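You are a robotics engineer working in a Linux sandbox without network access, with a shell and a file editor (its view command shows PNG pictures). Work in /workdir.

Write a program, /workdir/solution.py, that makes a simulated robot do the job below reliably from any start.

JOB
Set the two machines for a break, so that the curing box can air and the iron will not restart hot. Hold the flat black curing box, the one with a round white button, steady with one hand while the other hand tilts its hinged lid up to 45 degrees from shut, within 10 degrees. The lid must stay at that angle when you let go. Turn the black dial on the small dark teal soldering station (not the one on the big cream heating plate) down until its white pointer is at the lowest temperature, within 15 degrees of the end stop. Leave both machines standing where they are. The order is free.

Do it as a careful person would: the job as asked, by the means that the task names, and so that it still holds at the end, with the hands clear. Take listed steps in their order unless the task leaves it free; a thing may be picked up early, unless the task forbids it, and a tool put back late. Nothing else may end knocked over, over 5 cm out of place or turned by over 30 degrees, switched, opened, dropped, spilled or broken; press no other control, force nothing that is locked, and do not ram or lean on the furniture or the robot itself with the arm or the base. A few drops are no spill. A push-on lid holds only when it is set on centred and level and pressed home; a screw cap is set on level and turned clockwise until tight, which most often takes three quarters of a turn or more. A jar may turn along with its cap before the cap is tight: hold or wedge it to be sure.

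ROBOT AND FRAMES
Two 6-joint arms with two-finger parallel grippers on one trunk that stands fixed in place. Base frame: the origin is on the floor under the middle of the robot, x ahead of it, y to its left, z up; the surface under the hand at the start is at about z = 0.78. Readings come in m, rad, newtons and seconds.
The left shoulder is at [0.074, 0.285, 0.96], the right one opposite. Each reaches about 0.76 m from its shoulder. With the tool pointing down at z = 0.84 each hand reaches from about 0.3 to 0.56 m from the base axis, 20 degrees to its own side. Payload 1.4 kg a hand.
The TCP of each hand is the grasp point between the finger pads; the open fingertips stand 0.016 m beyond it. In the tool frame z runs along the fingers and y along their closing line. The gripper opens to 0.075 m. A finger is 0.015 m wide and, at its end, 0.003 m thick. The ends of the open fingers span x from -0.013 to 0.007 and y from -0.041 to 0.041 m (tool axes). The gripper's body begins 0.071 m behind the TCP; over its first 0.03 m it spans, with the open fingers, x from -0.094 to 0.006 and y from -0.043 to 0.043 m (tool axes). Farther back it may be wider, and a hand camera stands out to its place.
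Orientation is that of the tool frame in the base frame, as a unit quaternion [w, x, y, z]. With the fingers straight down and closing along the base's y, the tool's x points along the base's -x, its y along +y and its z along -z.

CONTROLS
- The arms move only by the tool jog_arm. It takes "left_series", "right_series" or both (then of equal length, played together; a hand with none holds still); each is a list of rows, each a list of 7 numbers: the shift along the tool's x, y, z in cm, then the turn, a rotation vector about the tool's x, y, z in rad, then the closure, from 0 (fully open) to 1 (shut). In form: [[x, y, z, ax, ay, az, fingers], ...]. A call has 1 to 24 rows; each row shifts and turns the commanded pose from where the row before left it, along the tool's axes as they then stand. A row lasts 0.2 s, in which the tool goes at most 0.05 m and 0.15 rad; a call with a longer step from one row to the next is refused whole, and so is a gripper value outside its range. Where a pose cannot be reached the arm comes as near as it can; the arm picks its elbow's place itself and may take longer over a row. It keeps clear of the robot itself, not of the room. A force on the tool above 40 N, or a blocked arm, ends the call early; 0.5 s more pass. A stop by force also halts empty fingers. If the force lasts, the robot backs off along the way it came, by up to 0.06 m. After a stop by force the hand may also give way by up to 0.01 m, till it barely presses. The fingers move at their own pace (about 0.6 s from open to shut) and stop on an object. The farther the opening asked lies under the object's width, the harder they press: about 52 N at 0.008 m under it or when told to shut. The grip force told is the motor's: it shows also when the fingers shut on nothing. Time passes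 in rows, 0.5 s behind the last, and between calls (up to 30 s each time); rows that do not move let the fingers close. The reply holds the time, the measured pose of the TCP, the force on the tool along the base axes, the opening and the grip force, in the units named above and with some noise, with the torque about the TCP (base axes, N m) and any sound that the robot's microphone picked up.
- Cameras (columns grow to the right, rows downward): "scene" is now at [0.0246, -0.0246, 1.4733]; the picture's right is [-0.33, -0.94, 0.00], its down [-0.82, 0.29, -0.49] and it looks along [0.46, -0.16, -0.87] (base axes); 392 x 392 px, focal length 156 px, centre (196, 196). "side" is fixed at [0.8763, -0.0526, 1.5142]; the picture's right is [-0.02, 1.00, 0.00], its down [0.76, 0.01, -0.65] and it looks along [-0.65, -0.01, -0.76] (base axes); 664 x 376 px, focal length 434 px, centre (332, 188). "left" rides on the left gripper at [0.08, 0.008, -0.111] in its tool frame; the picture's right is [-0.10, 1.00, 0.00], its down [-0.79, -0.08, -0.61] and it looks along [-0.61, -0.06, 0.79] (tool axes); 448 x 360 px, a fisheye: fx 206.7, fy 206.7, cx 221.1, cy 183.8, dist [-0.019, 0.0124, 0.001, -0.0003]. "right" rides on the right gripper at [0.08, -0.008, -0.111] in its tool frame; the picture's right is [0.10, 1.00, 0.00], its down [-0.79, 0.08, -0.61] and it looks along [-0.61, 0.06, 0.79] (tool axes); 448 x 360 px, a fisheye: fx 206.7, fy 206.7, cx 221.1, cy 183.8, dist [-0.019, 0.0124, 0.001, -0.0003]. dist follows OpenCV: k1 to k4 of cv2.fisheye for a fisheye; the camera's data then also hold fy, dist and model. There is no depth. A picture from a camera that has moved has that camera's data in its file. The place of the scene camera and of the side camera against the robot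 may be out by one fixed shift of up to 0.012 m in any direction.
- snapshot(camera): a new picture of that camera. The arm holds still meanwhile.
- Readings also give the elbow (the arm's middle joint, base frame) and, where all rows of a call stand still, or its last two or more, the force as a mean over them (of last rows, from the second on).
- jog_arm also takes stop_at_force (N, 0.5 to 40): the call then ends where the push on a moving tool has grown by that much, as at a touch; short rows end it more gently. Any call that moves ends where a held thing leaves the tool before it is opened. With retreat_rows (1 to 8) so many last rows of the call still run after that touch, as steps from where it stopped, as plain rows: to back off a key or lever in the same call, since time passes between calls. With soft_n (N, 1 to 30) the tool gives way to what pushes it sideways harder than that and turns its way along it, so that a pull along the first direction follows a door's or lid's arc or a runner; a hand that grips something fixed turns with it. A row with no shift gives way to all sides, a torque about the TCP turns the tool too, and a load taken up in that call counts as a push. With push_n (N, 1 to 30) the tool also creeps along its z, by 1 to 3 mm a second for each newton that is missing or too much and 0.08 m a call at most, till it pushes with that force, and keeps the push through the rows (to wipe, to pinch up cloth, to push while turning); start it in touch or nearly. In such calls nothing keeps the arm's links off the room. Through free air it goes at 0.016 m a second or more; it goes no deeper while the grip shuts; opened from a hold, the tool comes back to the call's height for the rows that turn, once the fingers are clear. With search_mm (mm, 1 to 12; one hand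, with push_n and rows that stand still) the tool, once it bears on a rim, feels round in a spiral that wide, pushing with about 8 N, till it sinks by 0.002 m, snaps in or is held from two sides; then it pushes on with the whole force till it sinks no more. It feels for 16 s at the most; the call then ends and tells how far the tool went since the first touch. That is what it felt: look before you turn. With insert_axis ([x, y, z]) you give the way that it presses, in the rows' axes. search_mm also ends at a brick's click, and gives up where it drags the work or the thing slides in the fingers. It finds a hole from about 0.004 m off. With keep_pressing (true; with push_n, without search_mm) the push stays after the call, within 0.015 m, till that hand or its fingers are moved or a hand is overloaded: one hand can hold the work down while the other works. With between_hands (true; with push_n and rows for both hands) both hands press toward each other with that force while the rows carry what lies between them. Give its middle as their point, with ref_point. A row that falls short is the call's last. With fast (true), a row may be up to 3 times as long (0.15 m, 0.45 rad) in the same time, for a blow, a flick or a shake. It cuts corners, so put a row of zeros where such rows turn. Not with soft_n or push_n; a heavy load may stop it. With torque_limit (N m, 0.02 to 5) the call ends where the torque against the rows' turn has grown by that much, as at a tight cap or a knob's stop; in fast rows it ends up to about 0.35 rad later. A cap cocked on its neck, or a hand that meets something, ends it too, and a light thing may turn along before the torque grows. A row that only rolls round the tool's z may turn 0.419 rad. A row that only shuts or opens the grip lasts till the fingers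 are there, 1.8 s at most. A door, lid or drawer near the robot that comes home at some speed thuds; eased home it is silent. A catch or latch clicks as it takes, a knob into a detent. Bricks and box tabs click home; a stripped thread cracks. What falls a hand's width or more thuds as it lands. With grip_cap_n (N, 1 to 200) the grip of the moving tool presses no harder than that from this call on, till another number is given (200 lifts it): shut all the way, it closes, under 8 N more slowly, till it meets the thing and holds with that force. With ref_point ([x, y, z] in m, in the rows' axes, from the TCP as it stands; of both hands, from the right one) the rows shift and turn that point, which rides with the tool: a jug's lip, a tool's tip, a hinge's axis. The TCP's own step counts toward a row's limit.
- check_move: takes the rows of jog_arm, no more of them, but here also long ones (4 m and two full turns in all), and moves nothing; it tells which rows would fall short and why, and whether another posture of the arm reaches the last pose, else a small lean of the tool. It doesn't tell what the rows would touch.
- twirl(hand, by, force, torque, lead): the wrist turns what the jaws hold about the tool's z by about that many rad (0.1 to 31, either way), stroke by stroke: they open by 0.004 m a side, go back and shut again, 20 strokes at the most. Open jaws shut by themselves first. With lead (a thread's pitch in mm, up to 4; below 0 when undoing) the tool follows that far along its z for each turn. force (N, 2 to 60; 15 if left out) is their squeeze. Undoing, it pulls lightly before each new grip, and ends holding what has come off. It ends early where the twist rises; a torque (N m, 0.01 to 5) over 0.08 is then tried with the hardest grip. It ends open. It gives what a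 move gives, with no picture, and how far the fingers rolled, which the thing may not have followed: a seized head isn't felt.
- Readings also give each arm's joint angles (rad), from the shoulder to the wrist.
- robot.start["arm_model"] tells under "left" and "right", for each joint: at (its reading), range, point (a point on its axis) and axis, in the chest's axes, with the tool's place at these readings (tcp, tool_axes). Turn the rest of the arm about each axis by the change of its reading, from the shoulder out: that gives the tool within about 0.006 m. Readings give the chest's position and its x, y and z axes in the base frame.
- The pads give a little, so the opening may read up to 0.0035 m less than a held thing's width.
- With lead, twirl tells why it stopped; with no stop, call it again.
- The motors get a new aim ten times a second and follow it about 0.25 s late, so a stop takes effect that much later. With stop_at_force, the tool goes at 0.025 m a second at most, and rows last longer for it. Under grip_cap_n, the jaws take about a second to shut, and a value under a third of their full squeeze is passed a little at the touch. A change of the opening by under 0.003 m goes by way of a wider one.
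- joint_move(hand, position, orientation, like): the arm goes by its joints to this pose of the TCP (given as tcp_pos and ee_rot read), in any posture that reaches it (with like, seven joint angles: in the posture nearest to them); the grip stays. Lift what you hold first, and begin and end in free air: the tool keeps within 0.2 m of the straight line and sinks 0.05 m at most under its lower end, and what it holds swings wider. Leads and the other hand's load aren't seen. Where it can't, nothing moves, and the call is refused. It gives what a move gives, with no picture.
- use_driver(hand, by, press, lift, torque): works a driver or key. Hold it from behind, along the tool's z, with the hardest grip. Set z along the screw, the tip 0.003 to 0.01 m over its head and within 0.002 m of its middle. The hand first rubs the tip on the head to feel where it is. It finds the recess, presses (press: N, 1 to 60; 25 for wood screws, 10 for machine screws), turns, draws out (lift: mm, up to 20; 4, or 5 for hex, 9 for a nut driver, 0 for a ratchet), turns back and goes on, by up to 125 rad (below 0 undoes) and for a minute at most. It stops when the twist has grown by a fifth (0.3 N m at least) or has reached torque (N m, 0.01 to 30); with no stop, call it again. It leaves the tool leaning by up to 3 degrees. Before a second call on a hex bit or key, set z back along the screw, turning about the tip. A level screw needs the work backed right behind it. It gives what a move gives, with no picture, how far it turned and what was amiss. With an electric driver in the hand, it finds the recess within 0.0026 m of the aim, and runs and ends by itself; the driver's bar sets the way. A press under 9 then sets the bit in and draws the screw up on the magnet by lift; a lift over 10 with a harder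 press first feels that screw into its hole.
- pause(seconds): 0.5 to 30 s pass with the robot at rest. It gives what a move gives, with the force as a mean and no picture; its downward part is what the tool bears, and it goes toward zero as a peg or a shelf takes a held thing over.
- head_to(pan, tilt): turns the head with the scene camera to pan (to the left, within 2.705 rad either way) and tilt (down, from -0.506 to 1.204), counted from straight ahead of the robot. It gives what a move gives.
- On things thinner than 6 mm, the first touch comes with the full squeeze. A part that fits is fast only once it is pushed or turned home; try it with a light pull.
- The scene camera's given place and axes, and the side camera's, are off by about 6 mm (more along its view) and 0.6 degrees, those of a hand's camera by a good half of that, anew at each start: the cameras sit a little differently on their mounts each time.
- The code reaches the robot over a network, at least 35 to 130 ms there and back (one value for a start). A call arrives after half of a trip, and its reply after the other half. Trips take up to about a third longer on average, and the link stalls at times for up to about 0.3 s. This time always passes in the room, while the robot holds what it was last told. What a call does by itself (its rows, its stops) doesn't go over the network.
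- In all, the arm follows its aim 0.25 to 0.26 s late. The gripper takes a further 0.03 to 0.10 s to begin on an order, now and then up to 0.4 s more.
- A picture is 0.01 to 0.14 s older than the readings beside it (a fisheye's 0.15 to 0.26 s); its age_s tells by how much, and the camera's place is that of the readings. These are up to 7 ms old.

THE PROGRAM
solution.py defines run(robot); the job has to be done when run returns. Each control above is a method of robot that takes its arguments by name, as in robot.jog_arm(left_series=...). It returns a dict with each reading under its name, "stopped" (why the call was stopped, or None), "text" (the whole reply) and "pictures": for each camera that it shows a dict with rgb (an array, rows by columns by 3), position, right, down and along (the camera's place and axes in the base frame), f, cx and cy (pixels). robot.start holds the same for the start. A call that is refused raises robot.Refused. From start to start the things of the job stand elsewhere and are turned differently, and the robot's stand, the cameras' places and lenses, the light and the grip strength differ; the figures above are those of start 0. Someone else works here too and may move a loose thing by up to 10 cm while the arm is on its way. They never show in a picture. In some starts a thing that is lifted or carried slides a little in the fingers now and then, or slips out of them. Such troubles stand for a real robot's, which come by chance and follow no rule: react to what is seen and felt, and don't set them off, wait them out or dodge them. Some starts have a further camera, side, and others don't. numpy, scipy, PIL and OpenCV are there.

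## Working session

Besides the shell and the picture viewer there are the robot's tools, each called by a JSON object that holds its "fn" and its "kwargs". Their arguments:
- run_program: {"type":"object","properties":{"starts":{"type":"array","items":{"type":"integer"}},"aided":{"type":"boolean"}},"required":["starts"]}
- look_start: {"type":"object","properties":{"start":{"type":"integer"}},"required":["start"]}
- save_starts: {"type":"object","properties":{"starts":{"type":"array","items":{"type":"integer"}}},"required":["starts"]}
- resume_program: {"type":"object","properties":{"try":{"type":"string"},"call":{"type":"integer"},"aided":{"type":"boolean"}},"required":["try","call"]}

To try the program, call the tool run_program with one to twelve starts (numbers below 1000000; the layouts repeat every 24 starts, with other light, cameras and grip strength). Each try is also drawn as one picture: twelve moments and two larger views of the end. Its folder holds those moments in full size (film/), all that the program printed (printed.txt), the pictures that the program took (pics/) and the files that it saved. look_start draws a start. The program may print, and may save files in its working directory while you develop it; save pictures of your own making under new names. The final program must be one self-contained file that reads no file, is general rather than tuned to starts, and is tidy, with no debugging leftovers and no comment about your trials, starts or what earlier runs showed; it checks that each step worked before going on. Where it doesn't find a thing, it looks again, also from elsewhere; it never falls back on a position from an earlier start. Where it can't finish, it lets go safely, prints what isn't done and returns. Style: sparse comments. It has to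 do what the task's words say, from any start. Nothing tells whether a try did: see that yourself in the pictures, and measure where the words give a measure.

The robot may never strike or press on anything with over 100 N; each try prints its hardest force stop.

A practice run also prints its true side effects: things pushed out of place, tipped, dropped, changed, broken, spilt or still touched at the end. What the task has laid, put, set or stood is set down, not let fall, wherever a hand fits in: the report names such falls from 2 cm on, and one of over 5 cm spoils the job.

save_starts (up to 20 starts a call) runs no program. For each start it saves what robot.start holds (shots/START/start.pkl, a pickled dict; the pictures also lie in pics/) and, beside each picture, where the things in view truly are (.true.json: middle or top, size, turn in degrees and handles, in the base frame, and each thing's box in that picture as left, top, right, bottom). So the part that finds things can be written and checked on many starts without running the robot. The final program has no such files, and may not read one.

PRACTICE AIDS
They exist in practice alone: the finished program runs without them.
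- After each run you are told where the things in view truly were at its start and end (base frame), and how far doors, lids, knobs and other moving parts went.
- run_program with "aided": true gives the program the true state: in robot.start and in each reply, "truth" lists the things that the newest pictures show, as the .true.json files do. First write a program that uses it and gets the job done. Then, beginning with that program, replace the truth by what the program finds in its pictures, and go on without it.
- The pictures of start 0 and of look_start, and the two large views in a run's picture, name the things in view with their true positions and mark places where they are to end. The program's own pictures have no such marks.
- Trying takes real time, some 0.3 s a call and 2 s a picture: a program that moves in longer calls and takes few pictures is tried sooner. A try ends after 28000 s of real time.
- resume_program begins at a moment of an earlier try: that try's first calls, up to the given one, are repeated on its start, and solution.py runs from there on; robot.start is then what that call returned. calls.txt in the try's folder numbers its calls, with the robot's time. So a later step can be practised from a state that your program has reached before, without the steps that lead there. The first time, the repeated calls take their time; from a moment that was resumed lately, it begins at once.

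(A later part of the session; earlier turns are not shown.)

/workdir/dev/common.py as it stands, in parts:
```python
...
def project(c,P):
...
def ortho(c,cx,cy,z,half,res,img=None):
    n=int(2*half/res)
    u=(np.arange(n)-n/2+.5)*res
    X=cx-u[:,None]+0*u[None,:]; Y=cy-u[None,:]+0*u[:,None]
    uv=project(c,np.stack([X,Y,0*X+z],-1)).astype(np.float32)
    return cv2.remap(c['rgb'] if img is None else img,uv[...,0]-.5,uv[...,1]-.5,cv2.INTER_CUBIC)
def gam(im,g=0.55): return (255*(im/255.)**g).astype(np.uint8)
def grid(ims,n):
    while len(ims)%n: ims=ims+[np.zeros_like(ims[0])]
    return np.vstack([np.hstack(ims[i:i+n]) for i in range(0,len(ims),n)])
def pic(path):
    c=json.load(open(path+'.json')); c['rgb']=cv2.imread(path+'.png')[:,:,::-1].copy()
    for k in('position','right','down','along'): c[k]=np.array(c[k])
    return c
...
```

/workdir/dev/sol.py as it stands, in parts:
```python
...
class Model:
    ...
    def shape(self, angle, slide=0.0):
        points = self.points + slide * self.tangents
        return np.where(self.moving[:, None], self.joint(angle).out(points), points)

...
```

```bash
cd /workdir; ls runs/028_start101/pics/*.png | xargs -n1 basename | tr '\n' ' '; echo; ls runs/028_start109/pics/*.png | xargs -n1 basename | tr '\n' ' '; echo; ls runs/028_start93/pics/*.png | xargs -n1 basename | tr '\n' ' '; echo; ls dev; cat dev/wrap.py; cat dev/show.py
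```

```text
000_left.png 000_right.png 000_scene.png 000_side.png 004_left.png 008_left.png 011_right.png 015_right.png 018_left.png 020_right.png 031_left.png 036_left.png 039_left.png 045_left.png 060_left.png 068_right.png 076_right.png 079_right.png 082_right.png 090_left.png 093_left.png 097_left.png 100_left.png 104_left.png 107_left.png 111_left.png 114_left.png 130_right.png 
000_left.png 000_right.png 000_scene.png 000_side.png 009_left.png 013_left.png 016_right.png 020_right.png 023_left.png 025_right.png 032_left.png 039_right.png 046_left.png 054_right.png 061_left.png 068_right.png 075_left.png 082_right.png 090_left.png 097_right.png 105_left.png 110_left.png 113_left.png 116_left.png 131_left.png 139_left.png 149_right.png 152_right.png 155_right.png 158_right.png 165_left.png 169_left.png 172_left.png 175_left.png 178_left.png 182_left.png 185_left.png 188_left.png 191_left.png 207_left.png 
000_left.png 000_right.png 000_scene.png 000_side.png 004_left.png 008_left.png 011_right.png 015_right.png 018_left.png 020_right.png 031_left.png 036_left.png 039_left.png 045_left.png 051_left.png 063_left.png 070_right.png 079_left.png 084_left.png 087_left.png 091_left.png 106_left.png 114_right.png 121_right.png 124_right.png 128_right.png 135_left.png 138_left.png 141_left.png 145_left.png 148_left.png 151_left.png 155_left.png 158_left.png 174_right.png 
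ba.py
base.py
bench.py
build.sh
calib.py
common.py
diag.py
dial0.py
dial1.py
dial2.py
e1.py
e2.py
e3.py
ed.py
err1.py
fan0.py
fing.py
fp.py
grips.py
keep
kin0.py
lab.py
labview.py
lay.py
lg.sh
mnt.py
neigh.py
out
plantest.py
refit.py
res.py
show.py
sideview.py
sol.py
stiff.py
t1.py
t2.py
tipview.py
vis0.py
wide.py
wrap.py
x1.py
x2.py
x_side.py


# ======== development wrapper
import pickle as _pk, time as _tm, traceback as _tb
np.set_printoptions(precision=3, suppress=True, linewidth=170, legacy='1.25')
_LOG = []; _TXT = []
def dbg(*a): _TXT.append(' '.join(str(x) for x in a))
class _Spy:
    def __init__(s, r): s._r = r; s.start = r.start; s.Refused = r.Refused; s.n = 0; _LOG.append(('start', {}, r.start))
    def __getattr__(s, k):
        def f(**kw):
            r = getattr(s._r, k)(**kw); s.n += 1; _LOG.append((k, kw, r))
            return r
        return f
def _hook():
    op, os_ = Rig.play, Rig.sight
    def play(s, paths, **o):
        try: op(s, paths, **o)
        finally:
            for h in paths:
                r = s.readings
                dbg(f"#{s.robot.n} t={r['time']:.1f} {h[0]} n={len(paths[h])}", s.told[h].p, 'err', (1000*(s.tool(h).p-s.told[h].p)).round(1), (rotvec(s.tool(h).R@s.told[h].R.T)/DEG).round(1), 'F', r[h+'_contact_force'], 'w', r[h+'_grip_width'], r['stopped'] or '')
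    def sight(s, hand, thing, play=1e-4):
        _LOG.append(('sight', dict(hand=hand, name=thing.model.name, p=thing.pose.p, R=thing.pose.R, angle=thing.angle, play=play, mount=tuple(s.mount[hand]), near=[(t.model.name, tuple(s.slip[hand].inverse() @ t.pose), t.angle) for t in s.neighbours(thing)]), None))
        v, t = os_(s, hand, thing, play)
        _LOG.append(('seen', dict(p=t.pose.p, R=t.pose.R, angle=t.angle, support=t.support), None))
        dbg(f'  #{s.robot.n} SEE {hand[0]} {t.model.name} {t.support:.2f}', t.pose.p, 'd', (1000*(t.pose.p-thing.pose.p)).round(1), (rotvec(t.pose.R@thing.pose.R.T)/DEG).round(1), 'ang %.1f' % (t.angle/DEG), 'tcp', (1000*t.pose.into(s.tool(hand).out(TIP))).round(1))
        return v, t
    Rig.play, Rig.sight = play, sight
    def tap(name, show):
        f = globals().get(name)
        if f:
            def g(*a, **k):
                t = _tm.process_time(); r = f(*a, **k); dbg('  ', name, '%.1fs' % (_tm.process_time()-t), show(r, *a)); return r
            globals()[name] = g
    tap('detect', lambda r, *a: r and (r.model.name, r.pose.p, round(float(r.pose.yaw/DEG)), round(float(r.support), 2)))
    tap('camera_mount', lambda r, *a: (_LOG.append(('mount', tuple(r), None)), (1000*(r.out(CAMERA)-CAMERA)).round(1), (rotvec(r.R)/DEG).round(2))[1:])
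    tap('resting_angle', lambda r, *a: (round(r/DEG, 1), 'bite', round(1000*bite(a[0], r), 1)))
    tap('read_dial', lambda r, *a: r and round(r/DEG, 1))
    tap('read_lid', lambda r, *a: (round(r.angle/DEG, 1), round(r.support, 2)))
    tap('plan_dial', lambda r, *a: np.array(r)/DEG)
    tap('plan_lid', lambda r, *a: (_LOG.append(('plan', dict(plan=r, things={m.name: (t.pose.p, t.pose.R) for m, t in a[0].items()}), None)), r)[1])
    tap('staging_pose', lambda r, *a: r.p - a[2].p)
    tap('inspect', lambda r, *a: [(m.name[:4], t.pose.p[:2], round(float(t.pose.yaw/DEG)), round(float(t.support), 2)) for m, t in a[0].things.items()])
    oi = Setback.__init__
    def init(s, *a): oi(s, *a); dbg('SETBACK', *a)
    Setback.__init__ = init
_hook()
_run = run
def run(robot):
    try: _run(_Spy(robot))
    except Exception: print(_tb.format_exc()[-900:])
    finally:
        _pk.dump(_LOG, open('log.pkl', 'wb')); open('dbg.txt', 'w').write('\n'.join(_TXT)+'\n')
import sys
from common import *
from sol import *
np.set_printoptions(precision=3,suppress=True,linewidth=170)
MOD={m.name:m for m in(BOX,STATION,FAN)}
def rundir(n): return sorted(glob.glob('/workdir/runs/*_start%d/log.pkl'%int(n)))[-1][:-8]
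def shots(n):
    L=pickle.load(open(rundir(n)+'/log.pkl','rb')); out=[]; k=-1; ask=None
    class R: start=L[0][2]
    g=Rig(R)
    for name,kw,r in L:
        if name=='mount': g.mount[out[-1]['hand']]=Pose(*kw); continue
        if name=='sight': ask=kw; m=kw['mount']; g.mount[kw['hand']]=Pose(*m) if len(m)==2 else Pose(m,np.eye(3)); continue
        if name=='seen': out[-1]['seen']=Thing(out[-1]['ask'].model,Pose(kw['p'],kw['R']),kw['angle'],kw['support']); continue
        if r is None: continue
        k+=1
        if 'left_tcp_pos' in r: g.readings=r
        if name=='snapshot':
            h=kw['camera']; d=dict(k=k,hand=h,pic=r['pictures'][h],ask=None,seen=None,truth=r.get('truth'))
            if h in SIDE:
                v=View(d['pic'],g.tool(h)@g.mount[h]@g.tool(h).inverse()); v.rgb=d['pic']['rgb']; v.hide_own_hand(g.tool(h),g.opening(h)); g.width={x:g.opening(x) for x in SIDE}; v.hide_balls(g.balls(OTHER[h])); d.update(raw=v,view=v,tool=g.tool(h),width=g.opening(h))
                if ask: d.update(ask=Thing(MOD[ask['name']],Pose(ask['p'],ask['R']),ask['angle'],0),play=ask['play'],view=v.past([Thing(MOD[n],Pose(*p),a,1) for n,p,a in ask.get('near',[])]))
                ask=None
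            out.append(d)
    return out
def draw(view,th,size=380,label='',dots=True,tool=None):
    c=view.centre; k=size/430
    if th:
        uv=view.project(th.pose.out(th.model.shape(th.angle))); u=np.clip(uv,0,[448,360]); c=(u.min(0)+u.max(0))/2; k=size/(np.ptp(u,axis=0).max()*1.2+10)
    im=cv2.warpAffine(view.rgb,np.c_[np.eye(2)*k,size/2-k*c],(size,size),flags=cv2.INTER_CUBIC)
    im=np.clip(330*(im/255.)**.55,0,255).astype(np.uint8)[:,:,::-1].copy()
    if th and dots:
        keep,n,step=th.model.edges(view,th.pose,th.angle)
        if len(keep):
            off,conf=nearest_edges(view,uv[keep],n,step,2)
            for p,g in zip(uv[keep],conf*np.exp(-(off/1.2)**2)):
                x,y=np.round((p-c)*k+size/2).astype(int); cv2.rectangle(im,(x,y),(x+1,y+1),(0,255,0) if g>.4 else (0,0,255),-1)
        label+=' %.2f a%.0f'%(th.support,th.angle/DEG)
    cv2.putText(im,label,(3,14),0,0.45,(0,255,255),1); return im
if __name__=='__main__':
    S=shots(sys.argv[1]); ks=list(map(int,sys.argv[2:])); ims=[]; last=None
    for d in S:
        last=d['seen'] or d['ask'] or last
        if ks and d['k'] not in ks: continue
        if 'view' in d: ims.append(draw(d['view'],d['seen'] or d['ask'],label=f"{d['k']} {d['hand']}"))
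        else:
            u,v=project(d['pic'],last.pose.p+[0,0,.03]); ims.append(gam(cv2.warpAffine(d['pic']['rgb'],np.array([[2,0,190-2*u],[0,2,250-2*v]]),(380,380),flags=cv2.INTER_CUBIC),.5)[:,:,::-1])
    cv2.imwrite('/workdir/dev/out/a.png',grid(ims[:12],4)); print([(d['k'],d['hand'][0]) for d in S])
```

```bash
cd /workdir; cat src/a_geom.py src/d_plan.py
```

```text
"""Turn the soldering station's dial down, then hold the curing box and tilt its lid to 45 degrees.

The machines are found by fitting small solid models to the hand cameras' pictures. Every
approach is steered by such fits, because the arms' own readings are too far off.
"""
from collections import namedtuple
from copy import copy
from itertools import product

import cv2
import numpy as np
from scipy.spatial.distance import cdist
from scipy.spatial.transform import Rotation

SIDE = {"left": 1, "right": -1}
OTHER = {"left": "right", "right": "left"}
X, Y, Z = np.eye(3)
DEG = np.pi / 180
BENCH_Z = 0.78
FULL_OPEN = 0.075


class Setback(Exception):
    """A step did not work out and may be tried anew."""


def rot(v):
    return Rotation.from_rotvec(v).as_matrix()


def rotvec(R):
    return Rotation.from_matrix(R).as_rotvec()


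def norm(v):
    return np.linalg.norm(v, axis=-1)


def unit(v):
    return v / np.maximum(norm(v), 1e-12)[..., None]


def wrap(a):
    return (a + np.pi) % (2 * np.pi) - np.pi


def lattice(step, nx, ny, nz):
    return step * np.mgrid[-nx:nx + 1, -ny:ny + 1, -nz:nz + 1].reshape(3, -1).T


class Pose(namedtuple("Pose", "p R")):
    def __matmul__(self, other):
        return Pose(self.out(other.p), self.R @ other.R)

    def out(self, points):
        return points @ self.R.T + self.p

    def into(self, points):
        return (points - self.p) @ self.R

    def inverse(self):
        return Pose(-self.p @ self.R, self.R.T)

    def shifted(self, by):
        return Pose(self.p + by, self.R)

    @property
    def yaw(self):
        return np.arctan2(self.R[1, 0], self.R[0, 0])


NO_CHANGE = Pose(np.zeros(3), np.eye(3))


def aim(heading, lean, roll=0.0):
    """Tool axes with the fingers leaning from straight down toward the heading."""
    return Rotation.from_euler("ZYZ", np.stack([heading, np.pi - lean, roll], -1)).as_matrix()


def line(a, b, step=0.02, turn=0.1):
    w = rotvec(a.R.T @ b.R)
    n = max(1, int(np.ceil(max(norm(b.p - a.p) / step, norm(w) / turn))))
    return [Pose(a.p + (b.p - a.p) * f, a.R @ rot(w * f)) for f in np.arange(1, n + 1) / n]


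# ---------------------------------------------------------------- the arms' build

SHOULDER_OUT, UPPER_ARM, FOREARM, WRIST_LINK = 0.02, 0.264, 0.2522, 0.074
FOREARM_KINK = 0.2402
WRIST = np.array([-0.044, 0, -0.1663])
JOINT_LOW = np.array([-2.5, -1.53, 0.2, -1.53, -1.53, -2.05])
JOINT_HIGH = np.array([2.5, 2.05, 2.8, 1.53, 1.53, 2.05])
JOINT_STIFFNESS = np.array([80, 80, 80, 10, 10, 10])
JOINT_LAG = np.array([3.3, 10.5, 6.5, 5.5, 5, 3.5]) / 1000
TIP = 0.014 * Z

# Balls (x, y, z, radius in mm, tool axes) that fill a shut finger and the rest of the hand.
FINGER_BALLS = np.array([
    (-1, 1, 9, 6), (-3, 2, -2, 8), (-1, 3, -16, 8), (-14, 3, -16, 8), (-3, 7, -34, 10),
    (-24, 5, -34, 10), (-5, 11, -57, 14), (-35, 11, -57, 14), (-70, 11, -64, 13)]) / 1000
HAND_BALLS = np.array(
    [(x, y, -83, 16) for x in (-9, -79) for y in (-30, 0, 30)]
    + [(-44, 0, z, 33) for z in (-105, -140, -175)]
    + [(-83, 0, -115, 16), (20, 0, -122, 11), (50, 0, -122, 12), (86, 0, -119, 22)]) / 1000


def arm_base(hand):
    return np.array([0.06, 0.3 * SIDE[hand], 0.96])


def bearing(hand, point):
    d = point - arm_base(hand)
    return np.arctan2(d[1], d[0])


def stack(poses):
    return np.vstack([pose.p for pose in poses]), np.vstack([pose.R.reshape(-1, 3, 3) for pose in poses])


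def joints(hand, poses):
    """Joint angles for each tool pose, and the room left to the nearest limit (0.1 per cm of reach)."""
    p, R = stack(poses)
    w = p + R @ WRIST - arm_base(hand)
    yaw = np.arctan2(w[:, 1], w[:, 0])
    M = rot(-np.outer(yaw, Z)) @ R
    swivel = np.arcsin(np.clip(M[:, 1, 2], -1, 1))
    pitch = np.arctan2(-M[:, 2, 2], M[:, 0, 2])
    roll = np.arctan2(M[:, 1, 0], M[:, 1, 1])
    out = np.hypot(w[:, 0], w[:, 1]) - SHOULDER_OUT - WRIST_LINK * np.cos(pitch)
    up = w[:, 2] + WRIST_LINK * np.sin(pitch)
    span = np.hypot(out, up)
    bend = np.arccos(np.clip((span**2 - UPPER_ARM**2 - FOREARM**2) / (2 * UPPER_ARM * FOREARM), -1, 1))
    lift = np.arctan2(out, up) - np.arctan2(FOREARM * np.sin(bend), UPPER_ARM + FOREARM * np.cos(bend))
    q = np.c_[yaw, lift, bend, pitch - lift - bend - FOREARM_KINK + np.pi / 2, swivel, roll]
    room = np.c_[q - JOINT_LOW, JOINT_HIGH - q]
    room[:, 2] = 10 * (UPPER_ARM + FOREARM - 0.003 - span)
    return q, room.min(1)


def tool_pose(hand, q):
    yaw, lift, bend, flex, swivel, roll = np.clip(q, JOINT_LOW, JOINT_HIGH)
    link = rot(Y * (lift + bend + flex + FOREARM_KINK - np.pi / 2))
    w = SHOULDER_OUT * X + UPPER_ARM * rot(Y * lift) @ Z + FOREARM * rot(Y * (lift + bend)) @ Z
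    R = rot(Z * yaw) @ link @ rot(Z * swivel) @ rot(X * roll) @ rot(Y * np.pi / 2)
    return Pose(arm_base(hand) + rot(Z * yaw) @ (w + WRIST_LINK * link @ X) - R @ WRIST, R)


def within_reach(hand, pose):
    """The pose, turned about the fingertips as little as the arm's limits demand."""
    turns = lattice(0.03, 4, 4, 4)
    R = rot(turns[norm(turns).argsort()]) @ pose.R
    p = pose.out(TIP) - R @ TIP
    k = np.minimum(joints(hand, [Pose(p, R)])[1], 0.03).argmax()
    return Pose(p[k], R[k])


def raised(hand, pose, by, back=0.0):
    """The pose lifted, and drawn toward the shoulder by `back` or as far as the arm's limits demand."""
    inward = -rot(Z * bearing(hand, pose.p)) @ X
    options = [Pose(pose.p + by * Z + (back + more) * inward, rot(lean * np.cross(Z, inward)) @ pose.R)
               for lean in (0, 0.15, 0.3, 0.5) for more in np.linspace(0, by, 5)]
    room = joints(hand, options)[1]
    return options[np.minimum(room, 0.04).argmax()] if by else pose


def pressing(hand, pose, force):
    """The command under which the soft joints push with a force while the tool stays at the pose."""
    q = joints(hand, [pose])[0][0]
    levers = np.array([tool_pose(hand, q + d).out(TIP) - pose.out(TIP) for d in 1e-4 * np.eye(6)]) / 1e-4
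    return tool_pose(hand, q + levers @ force / JOINT_STIFFNESS)


def arm_balls(hand, poses, width):
    """Centres (pose, ball, xyz) and radii of balls filling hand and arm, fingertips first."""
    p, R = stack(poses)
    q, _ = joints(hand, poses)
    finger = FINGER_BALLS + [0, width / 2, 0, 0]
    balls = np.vstack([np.stack([finger, finger * [1, -1, 1, 1]], 1).reshape(-1, 4), HAND_BALLS])
    ahead = np.c_[np.cos(q[:, 0]), np.sin(q[:, 0]), 0 * q[:, 0]]

    def slope(angle):
        return ahead * np.sin(angle)[:, None] + np.outer(np.cos(angle), Z)

    tilt = q[:, 1:4].sum(1) + FOREARM_KINK
    wrist, link, back = p + R @ WRIST, slope(tilt), slope(tilt - np.pi / 2)
    knuckle = wrist - WRIST_LINK * link
    arm = [wrist + 0.052 * back, wrist + 0.045 * back - 0.04 * link]
    arm += [knuckle - d * slope(q[:, 1] + q[:, 2]) for d in (0, 0.06, 0.12, 0.18, 0.25)]
    arm += [arm_base(hand) + SHOULDER_OUT * ahead + d * slope(q[:, 1]) for d in (0, 0.05, 0.1, 0.15, 0.2)]
    centres = np.concatenate([p[:, None] + balls[:, :3] @ R.transpose(0, 2, 1), np.stack(arm, 1)], 1)
    return centres, np.r_[balls[:, 3], 0.04, 0.035, 0.05, 0.04, 0.04, 0.04, 0.05, [0.04] * 5]


def arms_gap(a, b):
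    """Least gap between two sets of balls, over all their poses."""
    radii = [np.tile(r, len(c)) for c, r in (a, b)]
    return (cdist(a[0].reshape(-1, 3), b[0].reshape(-1, 3)) - radii[0][:, None] - radii[1]).min()


# ---------------------------------------------------------------- planning

LID_GOAL = 45 * DEG
AROUND_DIAL = 0.05
ROOM = 0.15
UNSAFE = 100

# Points on the surface of the shut fingers, from their ends back (tool axes).
SKIN = np.array([
    (x, side * np.interp(z, (-52, -13, 16), (23.5, 6.5, 3)), z) for z in np.r_[16:-14:-2, -14:-50:-4]
    for x in np.linspace(7, np.interp(z, (-50, -27, 4, 16), (-50, -32, -14, -6)), 6) for side in (1, -1)]) / 1000
PINCH = np.array([0.001, 0, 0.0075])
TAB_EDGE = np.array([TAB.mid[0], *TAB.lo[1:]])
BITE, DIP = 0.011, 6.5 * DEG


def shortfall(share):
    """Cost of having only a share of a wanted margin; under a quarter of it is unsafe."""
    return 8 * np.maximum(0, 1 - share)**2 + UNSAFE * (share < 0.25)


def crowding(things, balls, but):
    """Cost, for each pose, of coming near the fixtures or the other machines."""
    bulk, want = balls[1] > 0.0105, np.clip(2 * balls[1], 0.015, 0.03)
    cost = shortfall(fixture_gaps(balls)[..., bulk].min(-1) / 0.025)
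    for thing in (thing for thing in things.values() if thing.model is not but):
        off_switch = thing.gaps(balls, thing.model.solids[1:2]) / 0.035
        cost += shortfall(np.minimum(thing.gaps(balls) / want, off_switch).min(-1))
    return cost


def ahead(points):
    """How far down in the hand's picture points lie (tool axes); the fingertips are at 0.55."""
    return np.arctan2(CAMERA[0] - points[..., 0], points[..., 2] - CAMERA[2])


def blindness(tools):
    """Cost of a poor view of the box, for each of many tool poses in the box's frame."""
    points = (BOX.points[::11] - tools.p[:, None]) @ tools.R
    shown = np.mean((np.abs(ahead(points) - 0.37) < 0.54) & (np.abs(unit(points - CAMERA)[..., 1]) < 0.75), 1)
    return 12 * np.maximum(0, 0.8 - shown)**2 + 30 * np.maximum(0, 0.07 - (tools.p + tools.R @ CAMERA)[:, 2])


def inspection_pose(rig, hand, thing, height):
    """A pose from which the hand's camera looks down at the whole machine, as steeply as the arm allows."""
    options, turns, point = [], (0, -0.4, 0.4), thing.pose.p
    outline = thing.pose.out(thing.model.shape(thing.angle)[::7])
    for lean, back, turn, up in product(np.arange(10, 56, 5) * DEG, (0, 0.02, 0.04, 0.07, 0.1), turns, (0, 0.04, 0.08)):
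        heading = bearing(hand, point) + turn
        pose = Pose(point + Z * (height + up) - rot(Z * heading) @ X * back, aim(heading, lean))
        angles = ahead(pose.into(outline))
        if angles.min() > -0.15 and angles.mean() < 0.45:
            unusual = abs(turn - turns[rig.setbacks % 3])
            options.append((unit(point - pose.out(CAMERA))[2] + 0.3 * unusual + 4 * up, pose))
    poses = [pose for _, pose in sorted(options, key=lambda o: o[0])]
    for pose, room in zip(poses, joints(hand, poses)[1]):
        if room > 0.04 and rig.gaps(hand, [pose]).min() > 0.025:
            return pose
    return None


def staging_pose(rig, hand, goal):
    """A pose near the goal that leaves room for the readings' error, with a free line down to it."""
    least, options = np.minimum(rig.gaps(hand, [goal]), 0.02), []
    for offset in lattice(0.025, 2, 2, 2) + 0.075 * Z:
        pose = within_reach(hand, goal.shifted(offset))
        if joints(hand, [pose])[1][0] > 0.02:
            squeeze = max(0, (least - rig.gaps(hand, line(pose, goal))).max())
            cost = np.maximum(0, 0.04 - rig.gaps(hand, [pose])).sum() + 3 * squeeze + 0.2 * norm(offset)
            options.append((cost, pose))
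    if not options:
        raise Setback(f"the {hand} hand finds no way in")
    return min(options, key=lambda o: o[0])[1]


def dial_grasp(heading, lean):
    """Tool pose in the station's frame with the pads on the dial and the tips off the case."""
    R = aim(heading, lean)
    return Pose(DIAL.mid - R @ PINCH, R)


def plan_dial(things, hand, turn):
    """Lean, first heading (station's frame) and length of a stroke that turns the dial down."""
    station, plans = things[STATION].pose, []
    outward = bearing(hand, station.p) - station.yaw
    for strokes, lean, skew in product((1, 2, 3, 6), np.arange(15, 56, 3) * DEG, np.arange(-30, 31, 15) * DEG):
        stroke = turn / strokes
        first = outward + skew - stroke / 2
        poses = [station @ dial_grasp(first + f * stroke, lean) for f in (0, 0.5, 1)]
        poses += [pose.shifted(0.03 * Z) for pose in poses]
        room = joints(hand, poses)[1].min()
        if stroke < 90 * DEG and room > ROOM / 3:
            cost = crowding(things, arm_balls(hand, poses, AROUND_DIAL), STATION).max() + shortfall(room / ROOM)
            plans.append((cost + 0.8 * strokes + 3 * lean**2 + 0.2 * abs(skew), lean, first, stroke))
    if not plans or min(plans)[0] > UNSAFE:
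        raise Setback("the dial is out of reach")
    return min(plans)[1:]


def hold_pose(hold):
    """Tool pose in the box's frame with the shut fingertips on the panel.

    A hold is heading, lean and roll, then x and y of the spot that is pressed.
    """
    heading, lean, roll, x, y = hold.T
    R = aim(heading, lean, roll)
    ends = R @ SKIN[:12].T
    low = ends[..., 2, :].min(-1)
    weight = np.exp((low[..., None, None] - ends[..., 2:, :]) / 0.001)
    foot = ((ends * weight).sum(-1) / weight.sum(-1)).T
    return Pose(np.stack([x - foot[0], y - foot[1], -low], -1), R)


def skin(tools):
    return tools.p[..., None, :] + SKIN @ tools.R.swapaxes(-1, -2)


def hook_pose(hook, angle):
    """Tool pose in the box's frame with the edge of the lid's tab resting on the shut, slanting fingers.

    A hook is heading, lean and roll, then x of the fingertips from the middle of the tab.
    """
    heading, lean, roll, aside = hook.T
    R = aim(heading, lean, roll)
    x, y, z = (R @ SKIN.T).T.swapaxes(0, 1)
    dx, dy = aside - x[:12].mean(0), BITE - y.max(0)
    below_tab = (y + dy > 0) & (np.abs(x + dx) < TAB.half[0] + 0.001)
    dz = -np.where(below_tab, z, z.min(0)).max(0)
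    return Pose(BOX.joint(angle).out(TAB_EDGE) + np.stack([dx, dy, dz], -1), R)


def hook_entry(hook, angle):
    """The poses above, before and under the tab."""
    under = hook_pose(hook, angle - DIP)
    before = under.shifted(-0.012 * under.R[..., 2] - 0.013 * Y)
    return before.shifted(0.028 * Z), before, under


def bite(tools, angle=0.0):
    """How far shut fingers at these poses (box's frame) reach in under the tab."""
    x, y, _ = (BOX.joint(angle).into(skin(tools)[..., :36, :]) - TAB_EDGE).T
    return np.minimum(y, TAB.half[0] - np.abs(x)).max(0)


def resting_angle(tool):
    """The lid's angle when its tab lies on shut fingers at this pose (box's frame)."""
    x, y, z = (skin(tool) - BOX.pivot).T
    edge = TAB_EDGE - BOX.pivot
    in_reach = (np.hypot(y, z) < norm(edge[1:])) & (np.abs(x - edge[0]) < TAB.half[0])
    if not in_reach.any():
        raise Setback("the fingers slipped off the lid")
    return (np.arctan2(z, -y) - edge[2] / np.hypot(y, z))[in_reach].max()


def reach_cost(things, hand, stages):
    """Cost of each of many ways through some stages (box's frame), and the arm's balls (stage, way)."""
    poses, shape = [things[BOX].pose @ stage for stage in stages], (len(stages), len(stages[0].p))
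    centres, radii = arm_balls(hand, poses, 0)
    balls = centres.reshape(*shape, -1, 3), radii
    room = joints(hand, poses)[1].reshape(shape).min(0)
    return shortfall(room / ROOM) + crowding(things, balls, BOX).max(0) + blindness(stages[0]), balls


def hold_cost(things, hand, holds):
    at, (_, lean, _, x, y) = hold_pose(holds), holds.T
    cost, (centres, radii) = reach_cost(things, hand, [at.shifted(0.025 * Z), at])
    fingers = things[BOX].pose.out(skin(at)[:, ::5]), 0
    bulk = centres[1][:, radii > 0.0105], radii[radii > 0.0105]
    lids = [things[BOX]._replace(angle=angle) for angle in (0, 0.3, 0.6, 0.87)]
    off_lid = np.min([lid.gaps(balls, [LID, TAB]).min(1) / want
                      for lid in lids for balls, want in ((fingers, 0.014), (bulk, 0.025))], 0)
    off_button = things[BOX].gaps(fingers, [BUTTON]).min(1) / 0.015
    off_edge = np.minimum(BODY.hi[0] - x, BODY.hi[1] - np.abs(y)) / 0.014
    cost += shortfall(off_lid) + 2 * shortfall(off_button) + shortfall(off_edge) + lean**2 + (y / 0.05)**2
    return cost, (centres[1:], radii)


def hook_cost(things, hand, hooks):
    stages = [*hook_entry(hooks, 0), hook_pose(hooks, 0.45), hook_pose(hooks, 0.85), hook_entry(hooks, LID_GOAL)[1]]
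    cost, (centres, radii) = reach_cost(things, hand, stages)
    for stage, angle in (2, 0), (4, 0.85):
        bulk = centres[stage][:, radii > 0.0105], radii[radii > 0.0105]
        cost += shortfall(things[BOX]._replace(angle=angle).gaps(bulk).min(1) / 0.02)
    fingers = skin(stages[2])[:, :200]
    off_tab, off_bench = TAB.distance(fingers).min(1) / 0.009, (fingers[..., 2].min(1) - BODY.lo[2]) / 0.006
    cost += shortfall((bite(stages[2]) - 0.006) / 0.005) + 2 * shortfall(off_tab) + shortfall(off_bench)
    return cost, (centres, radii)


def plan_lid(things, tried=()):
    """The hand that holds, its hold and the other hand's hook, by random search away from the plans tried."""
    rng, plans = np.random.default_rng(len(tried)), []
    for hand in SIDE:
        a, b = (bearing(h, things[BOX].pose.p) - things[BOX].pose.yaw for h in (hand, OTHER[hand]))
        low = np.array([a - 1.4, 0.2, -2, 0.056, -0.039, b - 1.4, 0.6, -2, -0.012])
        high = np.array([a + 1.4, 1.2, 2, 0.072, 0.034, b + 1.4, 1.3, 2, 0.012])
        pool = rng.uniform(low, high, (4000, 9))
        holds = pool[hold_cost(things, hand, pool[:, :5])[0].argsort()[:150], :5]
        hooks = pool[hook_cost(things, OTHER[hand], pool[:, 5:])[0].argsort()[:150], 5:]
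        pool = np.c_[rng.choice(holds, 2000), rng.choice(hooks, 2000)]
        for spread in np.geomspace(0.1, 0.01, 10):
            hold_part, holder = hold_cost(things, hand, pool[:, :5])
            hook_part, lifter = hook_cost(things, OTHER[hand], pool[:, 5:])
            gap = [arms_gap((holder[0][:, k], holder[1]), (lifter[0][:, k], lifter[1])) for k in range(len(pool))]
            cost = hold_part + hook_part + 2 * shortfall(np.array(gap) / 0.045)
            for _, hold, hook in (plan for plan in tried if plan[0] == hand):
                cost += np.exp(-4 * norm(pool[:, :5] - hold)**2) + np.exp(-4 * norm(pool[:, 5:] - hook)**2)
            best = pool[cost.argsort()[:40]]
            mixed = np.c_[best[:, :5], rng.permutation(best[:, 5:])]
            varied = np.repeat(best, 10, 0) + spread * (high - low) * rng.normal(size=(400, 9)) * rng.random((400, 9))
            pool = np.vstack([best, mixed, np.clip(varied, low, high)])
        plans.append((cost.min(), hand, best[0, :5], best[0, 5:]))
    cost, *plan = min(plans, key=lambda p: p[0])
    if cost > UNSAFE:
        raise Setback("the two hands cannot both get at the curing box")
    return plan
```

```bash
cd /workdir/dev; cat lab.py labview.py common.py; cat ../runs/028_start101/pics/031_left.json | head -c 900; echo; sed -n 1,140p ../src/b_vision.py
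```

```text
from show import *
L=pickle.load(open(rundir(sys.argv[1])+'/log.pkl','rb')); k=-1; last=None; o,R=boxframe(truth(int(sys.argv[1])%24))
for name,kw,r in L:
    if r is None: continue
    k+=1
    T={t['name']:t for t in r.get('truth') or []}
    if name=='snapshot':
        l=T.get('paper warranty label'); a=T.get('curing box lid',{}).get('now')
        s=l and ' '.join('%d,%d,%d'%tuple(c) for c in 1000*(np.array(l['own_corners'])-o)@R)
        if (s and s!=last) or a: print(k,kw['camera'][0],s,a)
        last=s or last
from show import *
S=shots(sys.argv[1]); ims=[]; box=None; k0=int(sys.argv[2]) if len(sys.argv)>2 else 0
box=next(d['seen'] for d in S if d['seen'] and d['seen'].model is BOX)
for d in S:
    if d['seen'] and d['seen'].model is BOX: box=d['seen']
    if 'view' not in d or d['k']<k0: continue
    v=d['view']; g=np.mgrid[-.14:.11:.00125,.06:-.15:-.00125].T; P=box.pose.out(np.concatenate([g,0*g[...,:1]-.031],-1))
    im=gam(sample(v.rgb,v.project(P)),.6)[:,:,::-1].copy(); cv2.putText(im,f"{d['k']}{d['hand'][0]}",(2,12),0,.5,(0,255,255)); ims.append(im)
cv2.imwrite('out/a.png',grid(ims[:24],6))
import pickle,json,glob,numpy as np, cv2
def truth(s):
    T={}
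    for f in glob.glob(f'/workdir/shots/{s}/pics/*.true.json'):
        for t in json.load(open(f))['things']:
            T.setdefault(t['name'],t)
            T[t['name']].setdefault('cams',[]).append(f.split('_')[-1].split('.')[0])
    return T
def start(s): return pickle.load(open(f'/workdir/shots/{s}/start.pkl','rb'))
def project(c,P):
    P=np.asarray(P,float)
    R=np.array([c['right'],c['down'],c['along']],float)
    q=(P-np.asarray(c['position']))@R.T
    if c.get('model')=='fisheye':
        r=np.hypot(q[...,0],q[...,1]); th=np.arctan2(r,q[...,2]); k=c['dist']
        td=th*(1+k[0]*th**2+k[1]*th**4+k[2]*th**6+k[3]*th**8)
        s=td/np.maximum(r,1e-9)
        return np.stack([c['cx']+c['f']*q[...,0]*s,c['cy']+c['fy']*q[...,1]*s],-1)
    z=np.maximum(q[...,2],1e-6)
    return np.stack([c['cx']+c['f']*q[...,0]/z,c['cy']+c['f']*q[...,1]/z],-1)
def ortho(c,cx,cy,z,half,res,img=None):
    n=int(2*half/res)
    u=(np.arange(n)-n/2+.5)*res
    X=cx-u[:,None]+0*u[None,:]; Y=cy-u[None,:]+0*u[:,None]
    uv=project(c,np.stack([X,Y,0*X+z],-1)).astype(np.float32)
    return cv2.remap(c['rgb'] if img is None else img,uv[...,0]-.5,uv[...,1]-.5,cv2.INTER_CUBIC)
def gam(im,g=0.55): return (255*(im/255.)**g).astype(np.uint8)
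def grid(ims,n):
    while len(ims)%n: ims=ims+[np.zeros_like(ims[0])]
    return np.vstack([np.hstack(ims[i:i+n]) for i in range(0,len(ims),n)])
def pic(path):
    c=json.load(open(path+'.json')); c['rgb']=cv2.imread(path+'.png')[:,:,::-1].copy()
    for k in('position','right','down','along'): c[k]=np.array(c[k])
    return c
def boxframe(T):
    l=T['curing box lid']; a=np.array(l['axis']); u=-a/np.linalg.norm(a); b=T['UV curing box']
    y=np.radians(b['yaw']); u2=np.array([np.cos(y),np.sin(y),u[2]]); u=u+u2; u/=np.linalg.norm(u)
    v=np.cross([0,0,1],u); v/=np.linalg.norm(v); w=np.cross(u,v)
    return np.array(b['centre'])+0.015*w,np.array([u,v,w]).T
def plane(c,o,a,b,ra,rb,res,g=.5,gain=1.,tick=0.01):
    A=np.arange(ra[0],ra[1],res); B=np.arange(rb[0],rb[1],res)
    uv=project(c,np.asarray(o)+A[None,:,None]*np.asarray(a)+B[:,None,None]*np.asarray(b)).astype(np.float32)
    im=cv2.remap(c['rgb'],uv[...,0]-.5,uv[...,1]-.5,cv2.INTER_CUBIC)
    im=np.clip(gam(im,g)*gain,0,255).astype(np.uint8)[:,:,::-1].copy()
    for x in np.arange(np.ceil(ra[0]/tick),ra[1]/tick):
        for y in np.arange(np.ceil(rb[0]/tick),rb[1]/tick):
            cv2.circle(im,(int(round((x*tick-ra[0])/res)),int(round((y*tick-rb[0])/res))),1,(0,0,255) if x==0 or y==0 else ((255,0,0) if x%5==0 and y%5==0 else (0,160,0)),-1)
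    return im
{"position": [0.4911, 0.1421, 0.9498], "right": [0.4291, 0.9015, 0.0549], "down": [0.2498, -0.1769, 0.952], "along": [0.868, -0.3948, -0.3011], "f": 206.7, "cx": 221.1, "cy": 183.8, "fy": 206.7, "dist": [-0.019, 0.0124, 0.001, -0.0003], "model": "fisheye", "age_s": 0.166}
# ---------------------------------------------------------------- models of the machines

def tone(rgb):
    return np.log(np.asarray(rgb, np.float32) + 12)


class Solid:
    """An upright block, disc or hollow between two corners (mm); with no side colour, a print."""

    def __init__(self, lo, hi, top, side=None, disc=False, moving=False, hollow=False):
        self.lo, self.hi = np.array(lo) / 1000, np.array(hi) / 1000
        self.mid, self.half = (self.lo + self.hi) / 2, (self.hi - self.lo) / 2
        self.top, self.side = tone(top), tone(side or top)
        self.flat, self.disc, self.moving, self.hollow = side is None, disc, moving, hollow

    def outline(self):
        """Points along the edges, each with its edge's direction."""
        levels = (1,) if self.flat else (1, -1)
        if self.disc:
            turns = np.linspace(0, 2 * np.pi, 24 if self.half[0] > 0.006 else 10, endpoint=False)
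            found = [((np.cos(a), np.sin(a), z), (-np.sin(a), np.cos(a), 0)) for a in turns for z in levels]
        else:
            found = []
            for k in range(2 if self.flat else 3):
                n = max(1, round(self.half[k] / 0.002))
                for f, a, b in product((2 * np.arange(n) + 1) / n - 1, (1, -1), levels):
                    found.append((np.insert([float(a), b], k, f), np.eye(3)[k]))
        found = np.array(found)
        return self.mid + found[:, 0] * self.half, found[:, 1]

    def hit(self, origin, rays):
        """How far each ray goes till it meets this solid and till it ends, and the colour there."""
        rays = np.where(np.abs(rays) < 1e-9, 1e-9, rays)
        a, b = (self.lo - origin) / rays, (self.hi - origin) / rays
        near, leave = np.minimum(a, b), np.maximum(a, b).min(1)
        wall = near[:, :2].max(1)
        if self.disc:
            c, run = (origin - self.mid)[:2], (rays[:, :2]**2).sum(1)
            along = rays[:, :2] @ c
            square = along**2 - run * (c @ c - self.half[0]**2)
            root = np.sqrt(np.maximum(square, 0))
            wall = np.where(square > 0, (-along - root) / run, np.inf)
            leave = np.minimum(leave, (root - along) / run)
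        depth = np.maximum(wall, near[:, 2])
        depth = np.where((depth < leave) & (depth > 0), depth, np.inf)
        on_top = a[:, 2] <= leave if self.hollow else near[:, 2] > wall
        return depth, leave if self.hollow else depth, np.where(on_top[:, None], self.top, self.side)

    def distance(self, points):
        d = np.abs(points - self.mid) - self.half
        if self.disc:
            d = np.stack([norm((points - self.mid)[..., :2]) - self.half[0], d[..., 2]], -1)
        return norm(np.maximum(d, 0)) + np.minimum(d.max(-1), 0)


class Model:
    """A machine in its own frame: x to the right of its front, y to its back, z up.

    The origin lies `height` over the bench. Moving solids turn about `axis` through `pivot`.
    The second solid is the `mark`, a white or red spot from which a search begins, and
    `plain` is the least share of the faces that shows no pattern.
    """

    def __init__(self, name, height, mark, plain, solids, pivot=(0, 0, 0), axis=Z):
        self.name, self.z, self.mark, self.solids = name, BENCH_Z + height / 1000, mark, solids
        self.plain, self.pivot, self.axis = plain, np.array(pivot) / 1000, axis
        points, tangents = zip(*(s.outline() for s in solids))
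        self.points, self.tangents = np.vstack(points), np.vstack(tangents)
        self.part = np.repeat(np.arange(len(solids)), [len(p) for p in points])
        self.moving = np.array([s.moving for s in solids])[self.part]

    def joint(self, angle):
        R = rot(self.axis * angle)
        return Pose(self.pivot - R @ self.pivot, R)

    def shape(self, angle, slide=0.0):
        points = self.points + slide * self.tangents
        return np.where(self.moving[:, None], self.joint(angle).out(points), points)

    def cast(self, origin, rays, angle):
        joint = self.joint(angle)
        depth, colour = np.full(len(rays), np.inf), np.tile(tone(BENCH), (len(rays), 1))
        for s in self.solids:
            meet, end, shade = s.hit(joint.into(origin), rays @ joint.R) if s.moving else s.hit(origin, rays)
            first = meet < depth + 1e-6
            depth[first], colour[first] = end[first], shade[first]
        return depth, colour

    def edges(self, view, pose, angle):
        """The outline points that should show, their normals in the picture and their colour steps."""
        points, eye = self.shape(angle), pose.into(view.pos)
        uv = view.project(pose.out(points))
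        normal = across(unit(view.project(pose.out(self.shape(angle, 1e-4))) - uv))
        depth, colour = self.cast(eye, view.rays(np.vstack([uv + normal / 2, uv - normal / 2])) @ pose.R, angle)
        step = np.subtract(*np.split(colour, 2))
        free = np.minimum(np.maximum(*np.split(depth, 2)), sample(view.free, uv))
        keep = np.flatnonzero((free > norm(points - eye) - 0.003) & (norm(step) > 0.15))
        return keep, normal[keep], step[keep]


BENCH, PRINT = (46, 43, 42), (110, 110, 110)
BLACK = (31, 31, 31), (8, 8, 8)
WHITE = (220, 220, 220), (80, 80, 80)
GREY = (45, 45, 47), (16, 16, 17)
RED = (185, 75, 75), (75, 15, 15)
TEAL, TEAL_PRINT = ((70, 85, 85), (28, 36, 37)), (150, 160, 160)

BOX = Model("curing box", 33, "white", 0.55, [
    Solid((-79, -45.6, -29), (79, 45.6, 0), *BLACK),
    Solid((55.8, -25.7, 0), (70.4, -11.1, 4.5), *WHITE, disc=True),
    Solid((-79.5, -46, 1.5), (43, 45.6, 9), *BLACK, moving=True),
    Solid((-37, -60.5, 4), (2.5, -46, 7.7), *BLACK, moving=True),
    Solid((-44.5, 7.5, 9), (12, 12.6, 9.1), PRINT, moving=True),
    Solid((50, 31.3, 0), (75.5, 36.3, 0.1), PRINT),
    Solid((60.2, 9.7, 0), (65.2, 14.7, 1), (80, 65, 120), disc=True),
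    Solid((-76.4, -43.4, -28), (41.3, 43, 0), (75, 75, 75), (4, 4, 4), hollow=True),
], pivot=(0, 46.5, 4), axis=-X)
BODY, BUTTON, LID, TAB = BOX.solids[:4]

# The origin is the dial's foot; at angle 0 the pointer is at the lowest temperature.
STATION = Model("soldering station", 48, "red", 0.55, [
    Solid((-36.5, -36.3, -44), (72, 47, 0), *TEAL),
    Solid((46.3, -17.8, 0), (59.9, 1.2, 4.7), *RED),
    Solid((-11, -11, 11), (11, 11, 16.8), (45, 45, 45), (20, 20, 20), disc=True),
    Solid((-5.2, -5.2, 0), (5.2, 5.2, 11), *BLACK, disc=True),
    Solid((-23.5, -12.2, 0), (-13.3, -7.3, 0.1), TEAL_PRINT),
    Solid((14.4, -12.2, 0), (25.3, -7.3, 0.1), TEAL_PRINT),
    Solid((-4.8, 18, 0), (6.8, 23.5, 0.1), TEAL_PRINT),
    Solid((-16, 35.8, 0), (23.8, 41.2, 0.1), TEAL_PRINT),
    Solid((37.7, 30.3, 0), (70, 35.3, 0.1), TEAL_PRINT),
], axis=-Z)
DIAL = STATION.solids[2]
POINTER_Z, LOWEST_MARK = 0.0178, 210 * DEG

FAN = Model("fume fan", 11, "red", 0.25, [
    Solid((-60, -42.5, -11), (60, 42.5, 0), *GREY),
    Solid((29, -33, 0), (42.5, -11, 7), *RED),
    Solid((-55, 3, 0), (55, 38.5, 113), *GREY),
])
```

```bash
cd /workdir/dev; cat > lab2.py <<'E'
import sys
from common import *
d=sys.argv[1]; x,y,z=map(float,sys.argv[2:5]); half=float(sys.argv[5]) if len(sys.argv)>5 else .11
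sel=sys.argv[6:] 
ims=[]
for f in sorted(glob.glob(f'/workdir/runs/{d}/pics/*.png')):
    n=f.split('/')[-1][:-4]
    if sel and n[:3] not in sel and n not in sel: continue
    c=pic(f[:-4]); u=project(c,np.array([x,y,z]))
    if not(0<u[0]<c['rgb'].shape[1] and 0<u[1]<c['rgb'].shape[0]): continue
    im=gam(ortho(c,x,y,z,half,2*half/(320 if sel else 180)),.6)[:,:,::-1].copy(); cv2.putText(im,n,(2,12),0,.45,(0,255,255)); ims.append(im)
cv2.imwrite('out/a.png',grid(ims,4 if sel else 7))
E
python lab2.py 028_start101 0.47 -0.03 0.81; cp out/a.png out/b.png; python lab2.py 028_start109 0.31 0.33 0.79
```

```text
(no output)
```

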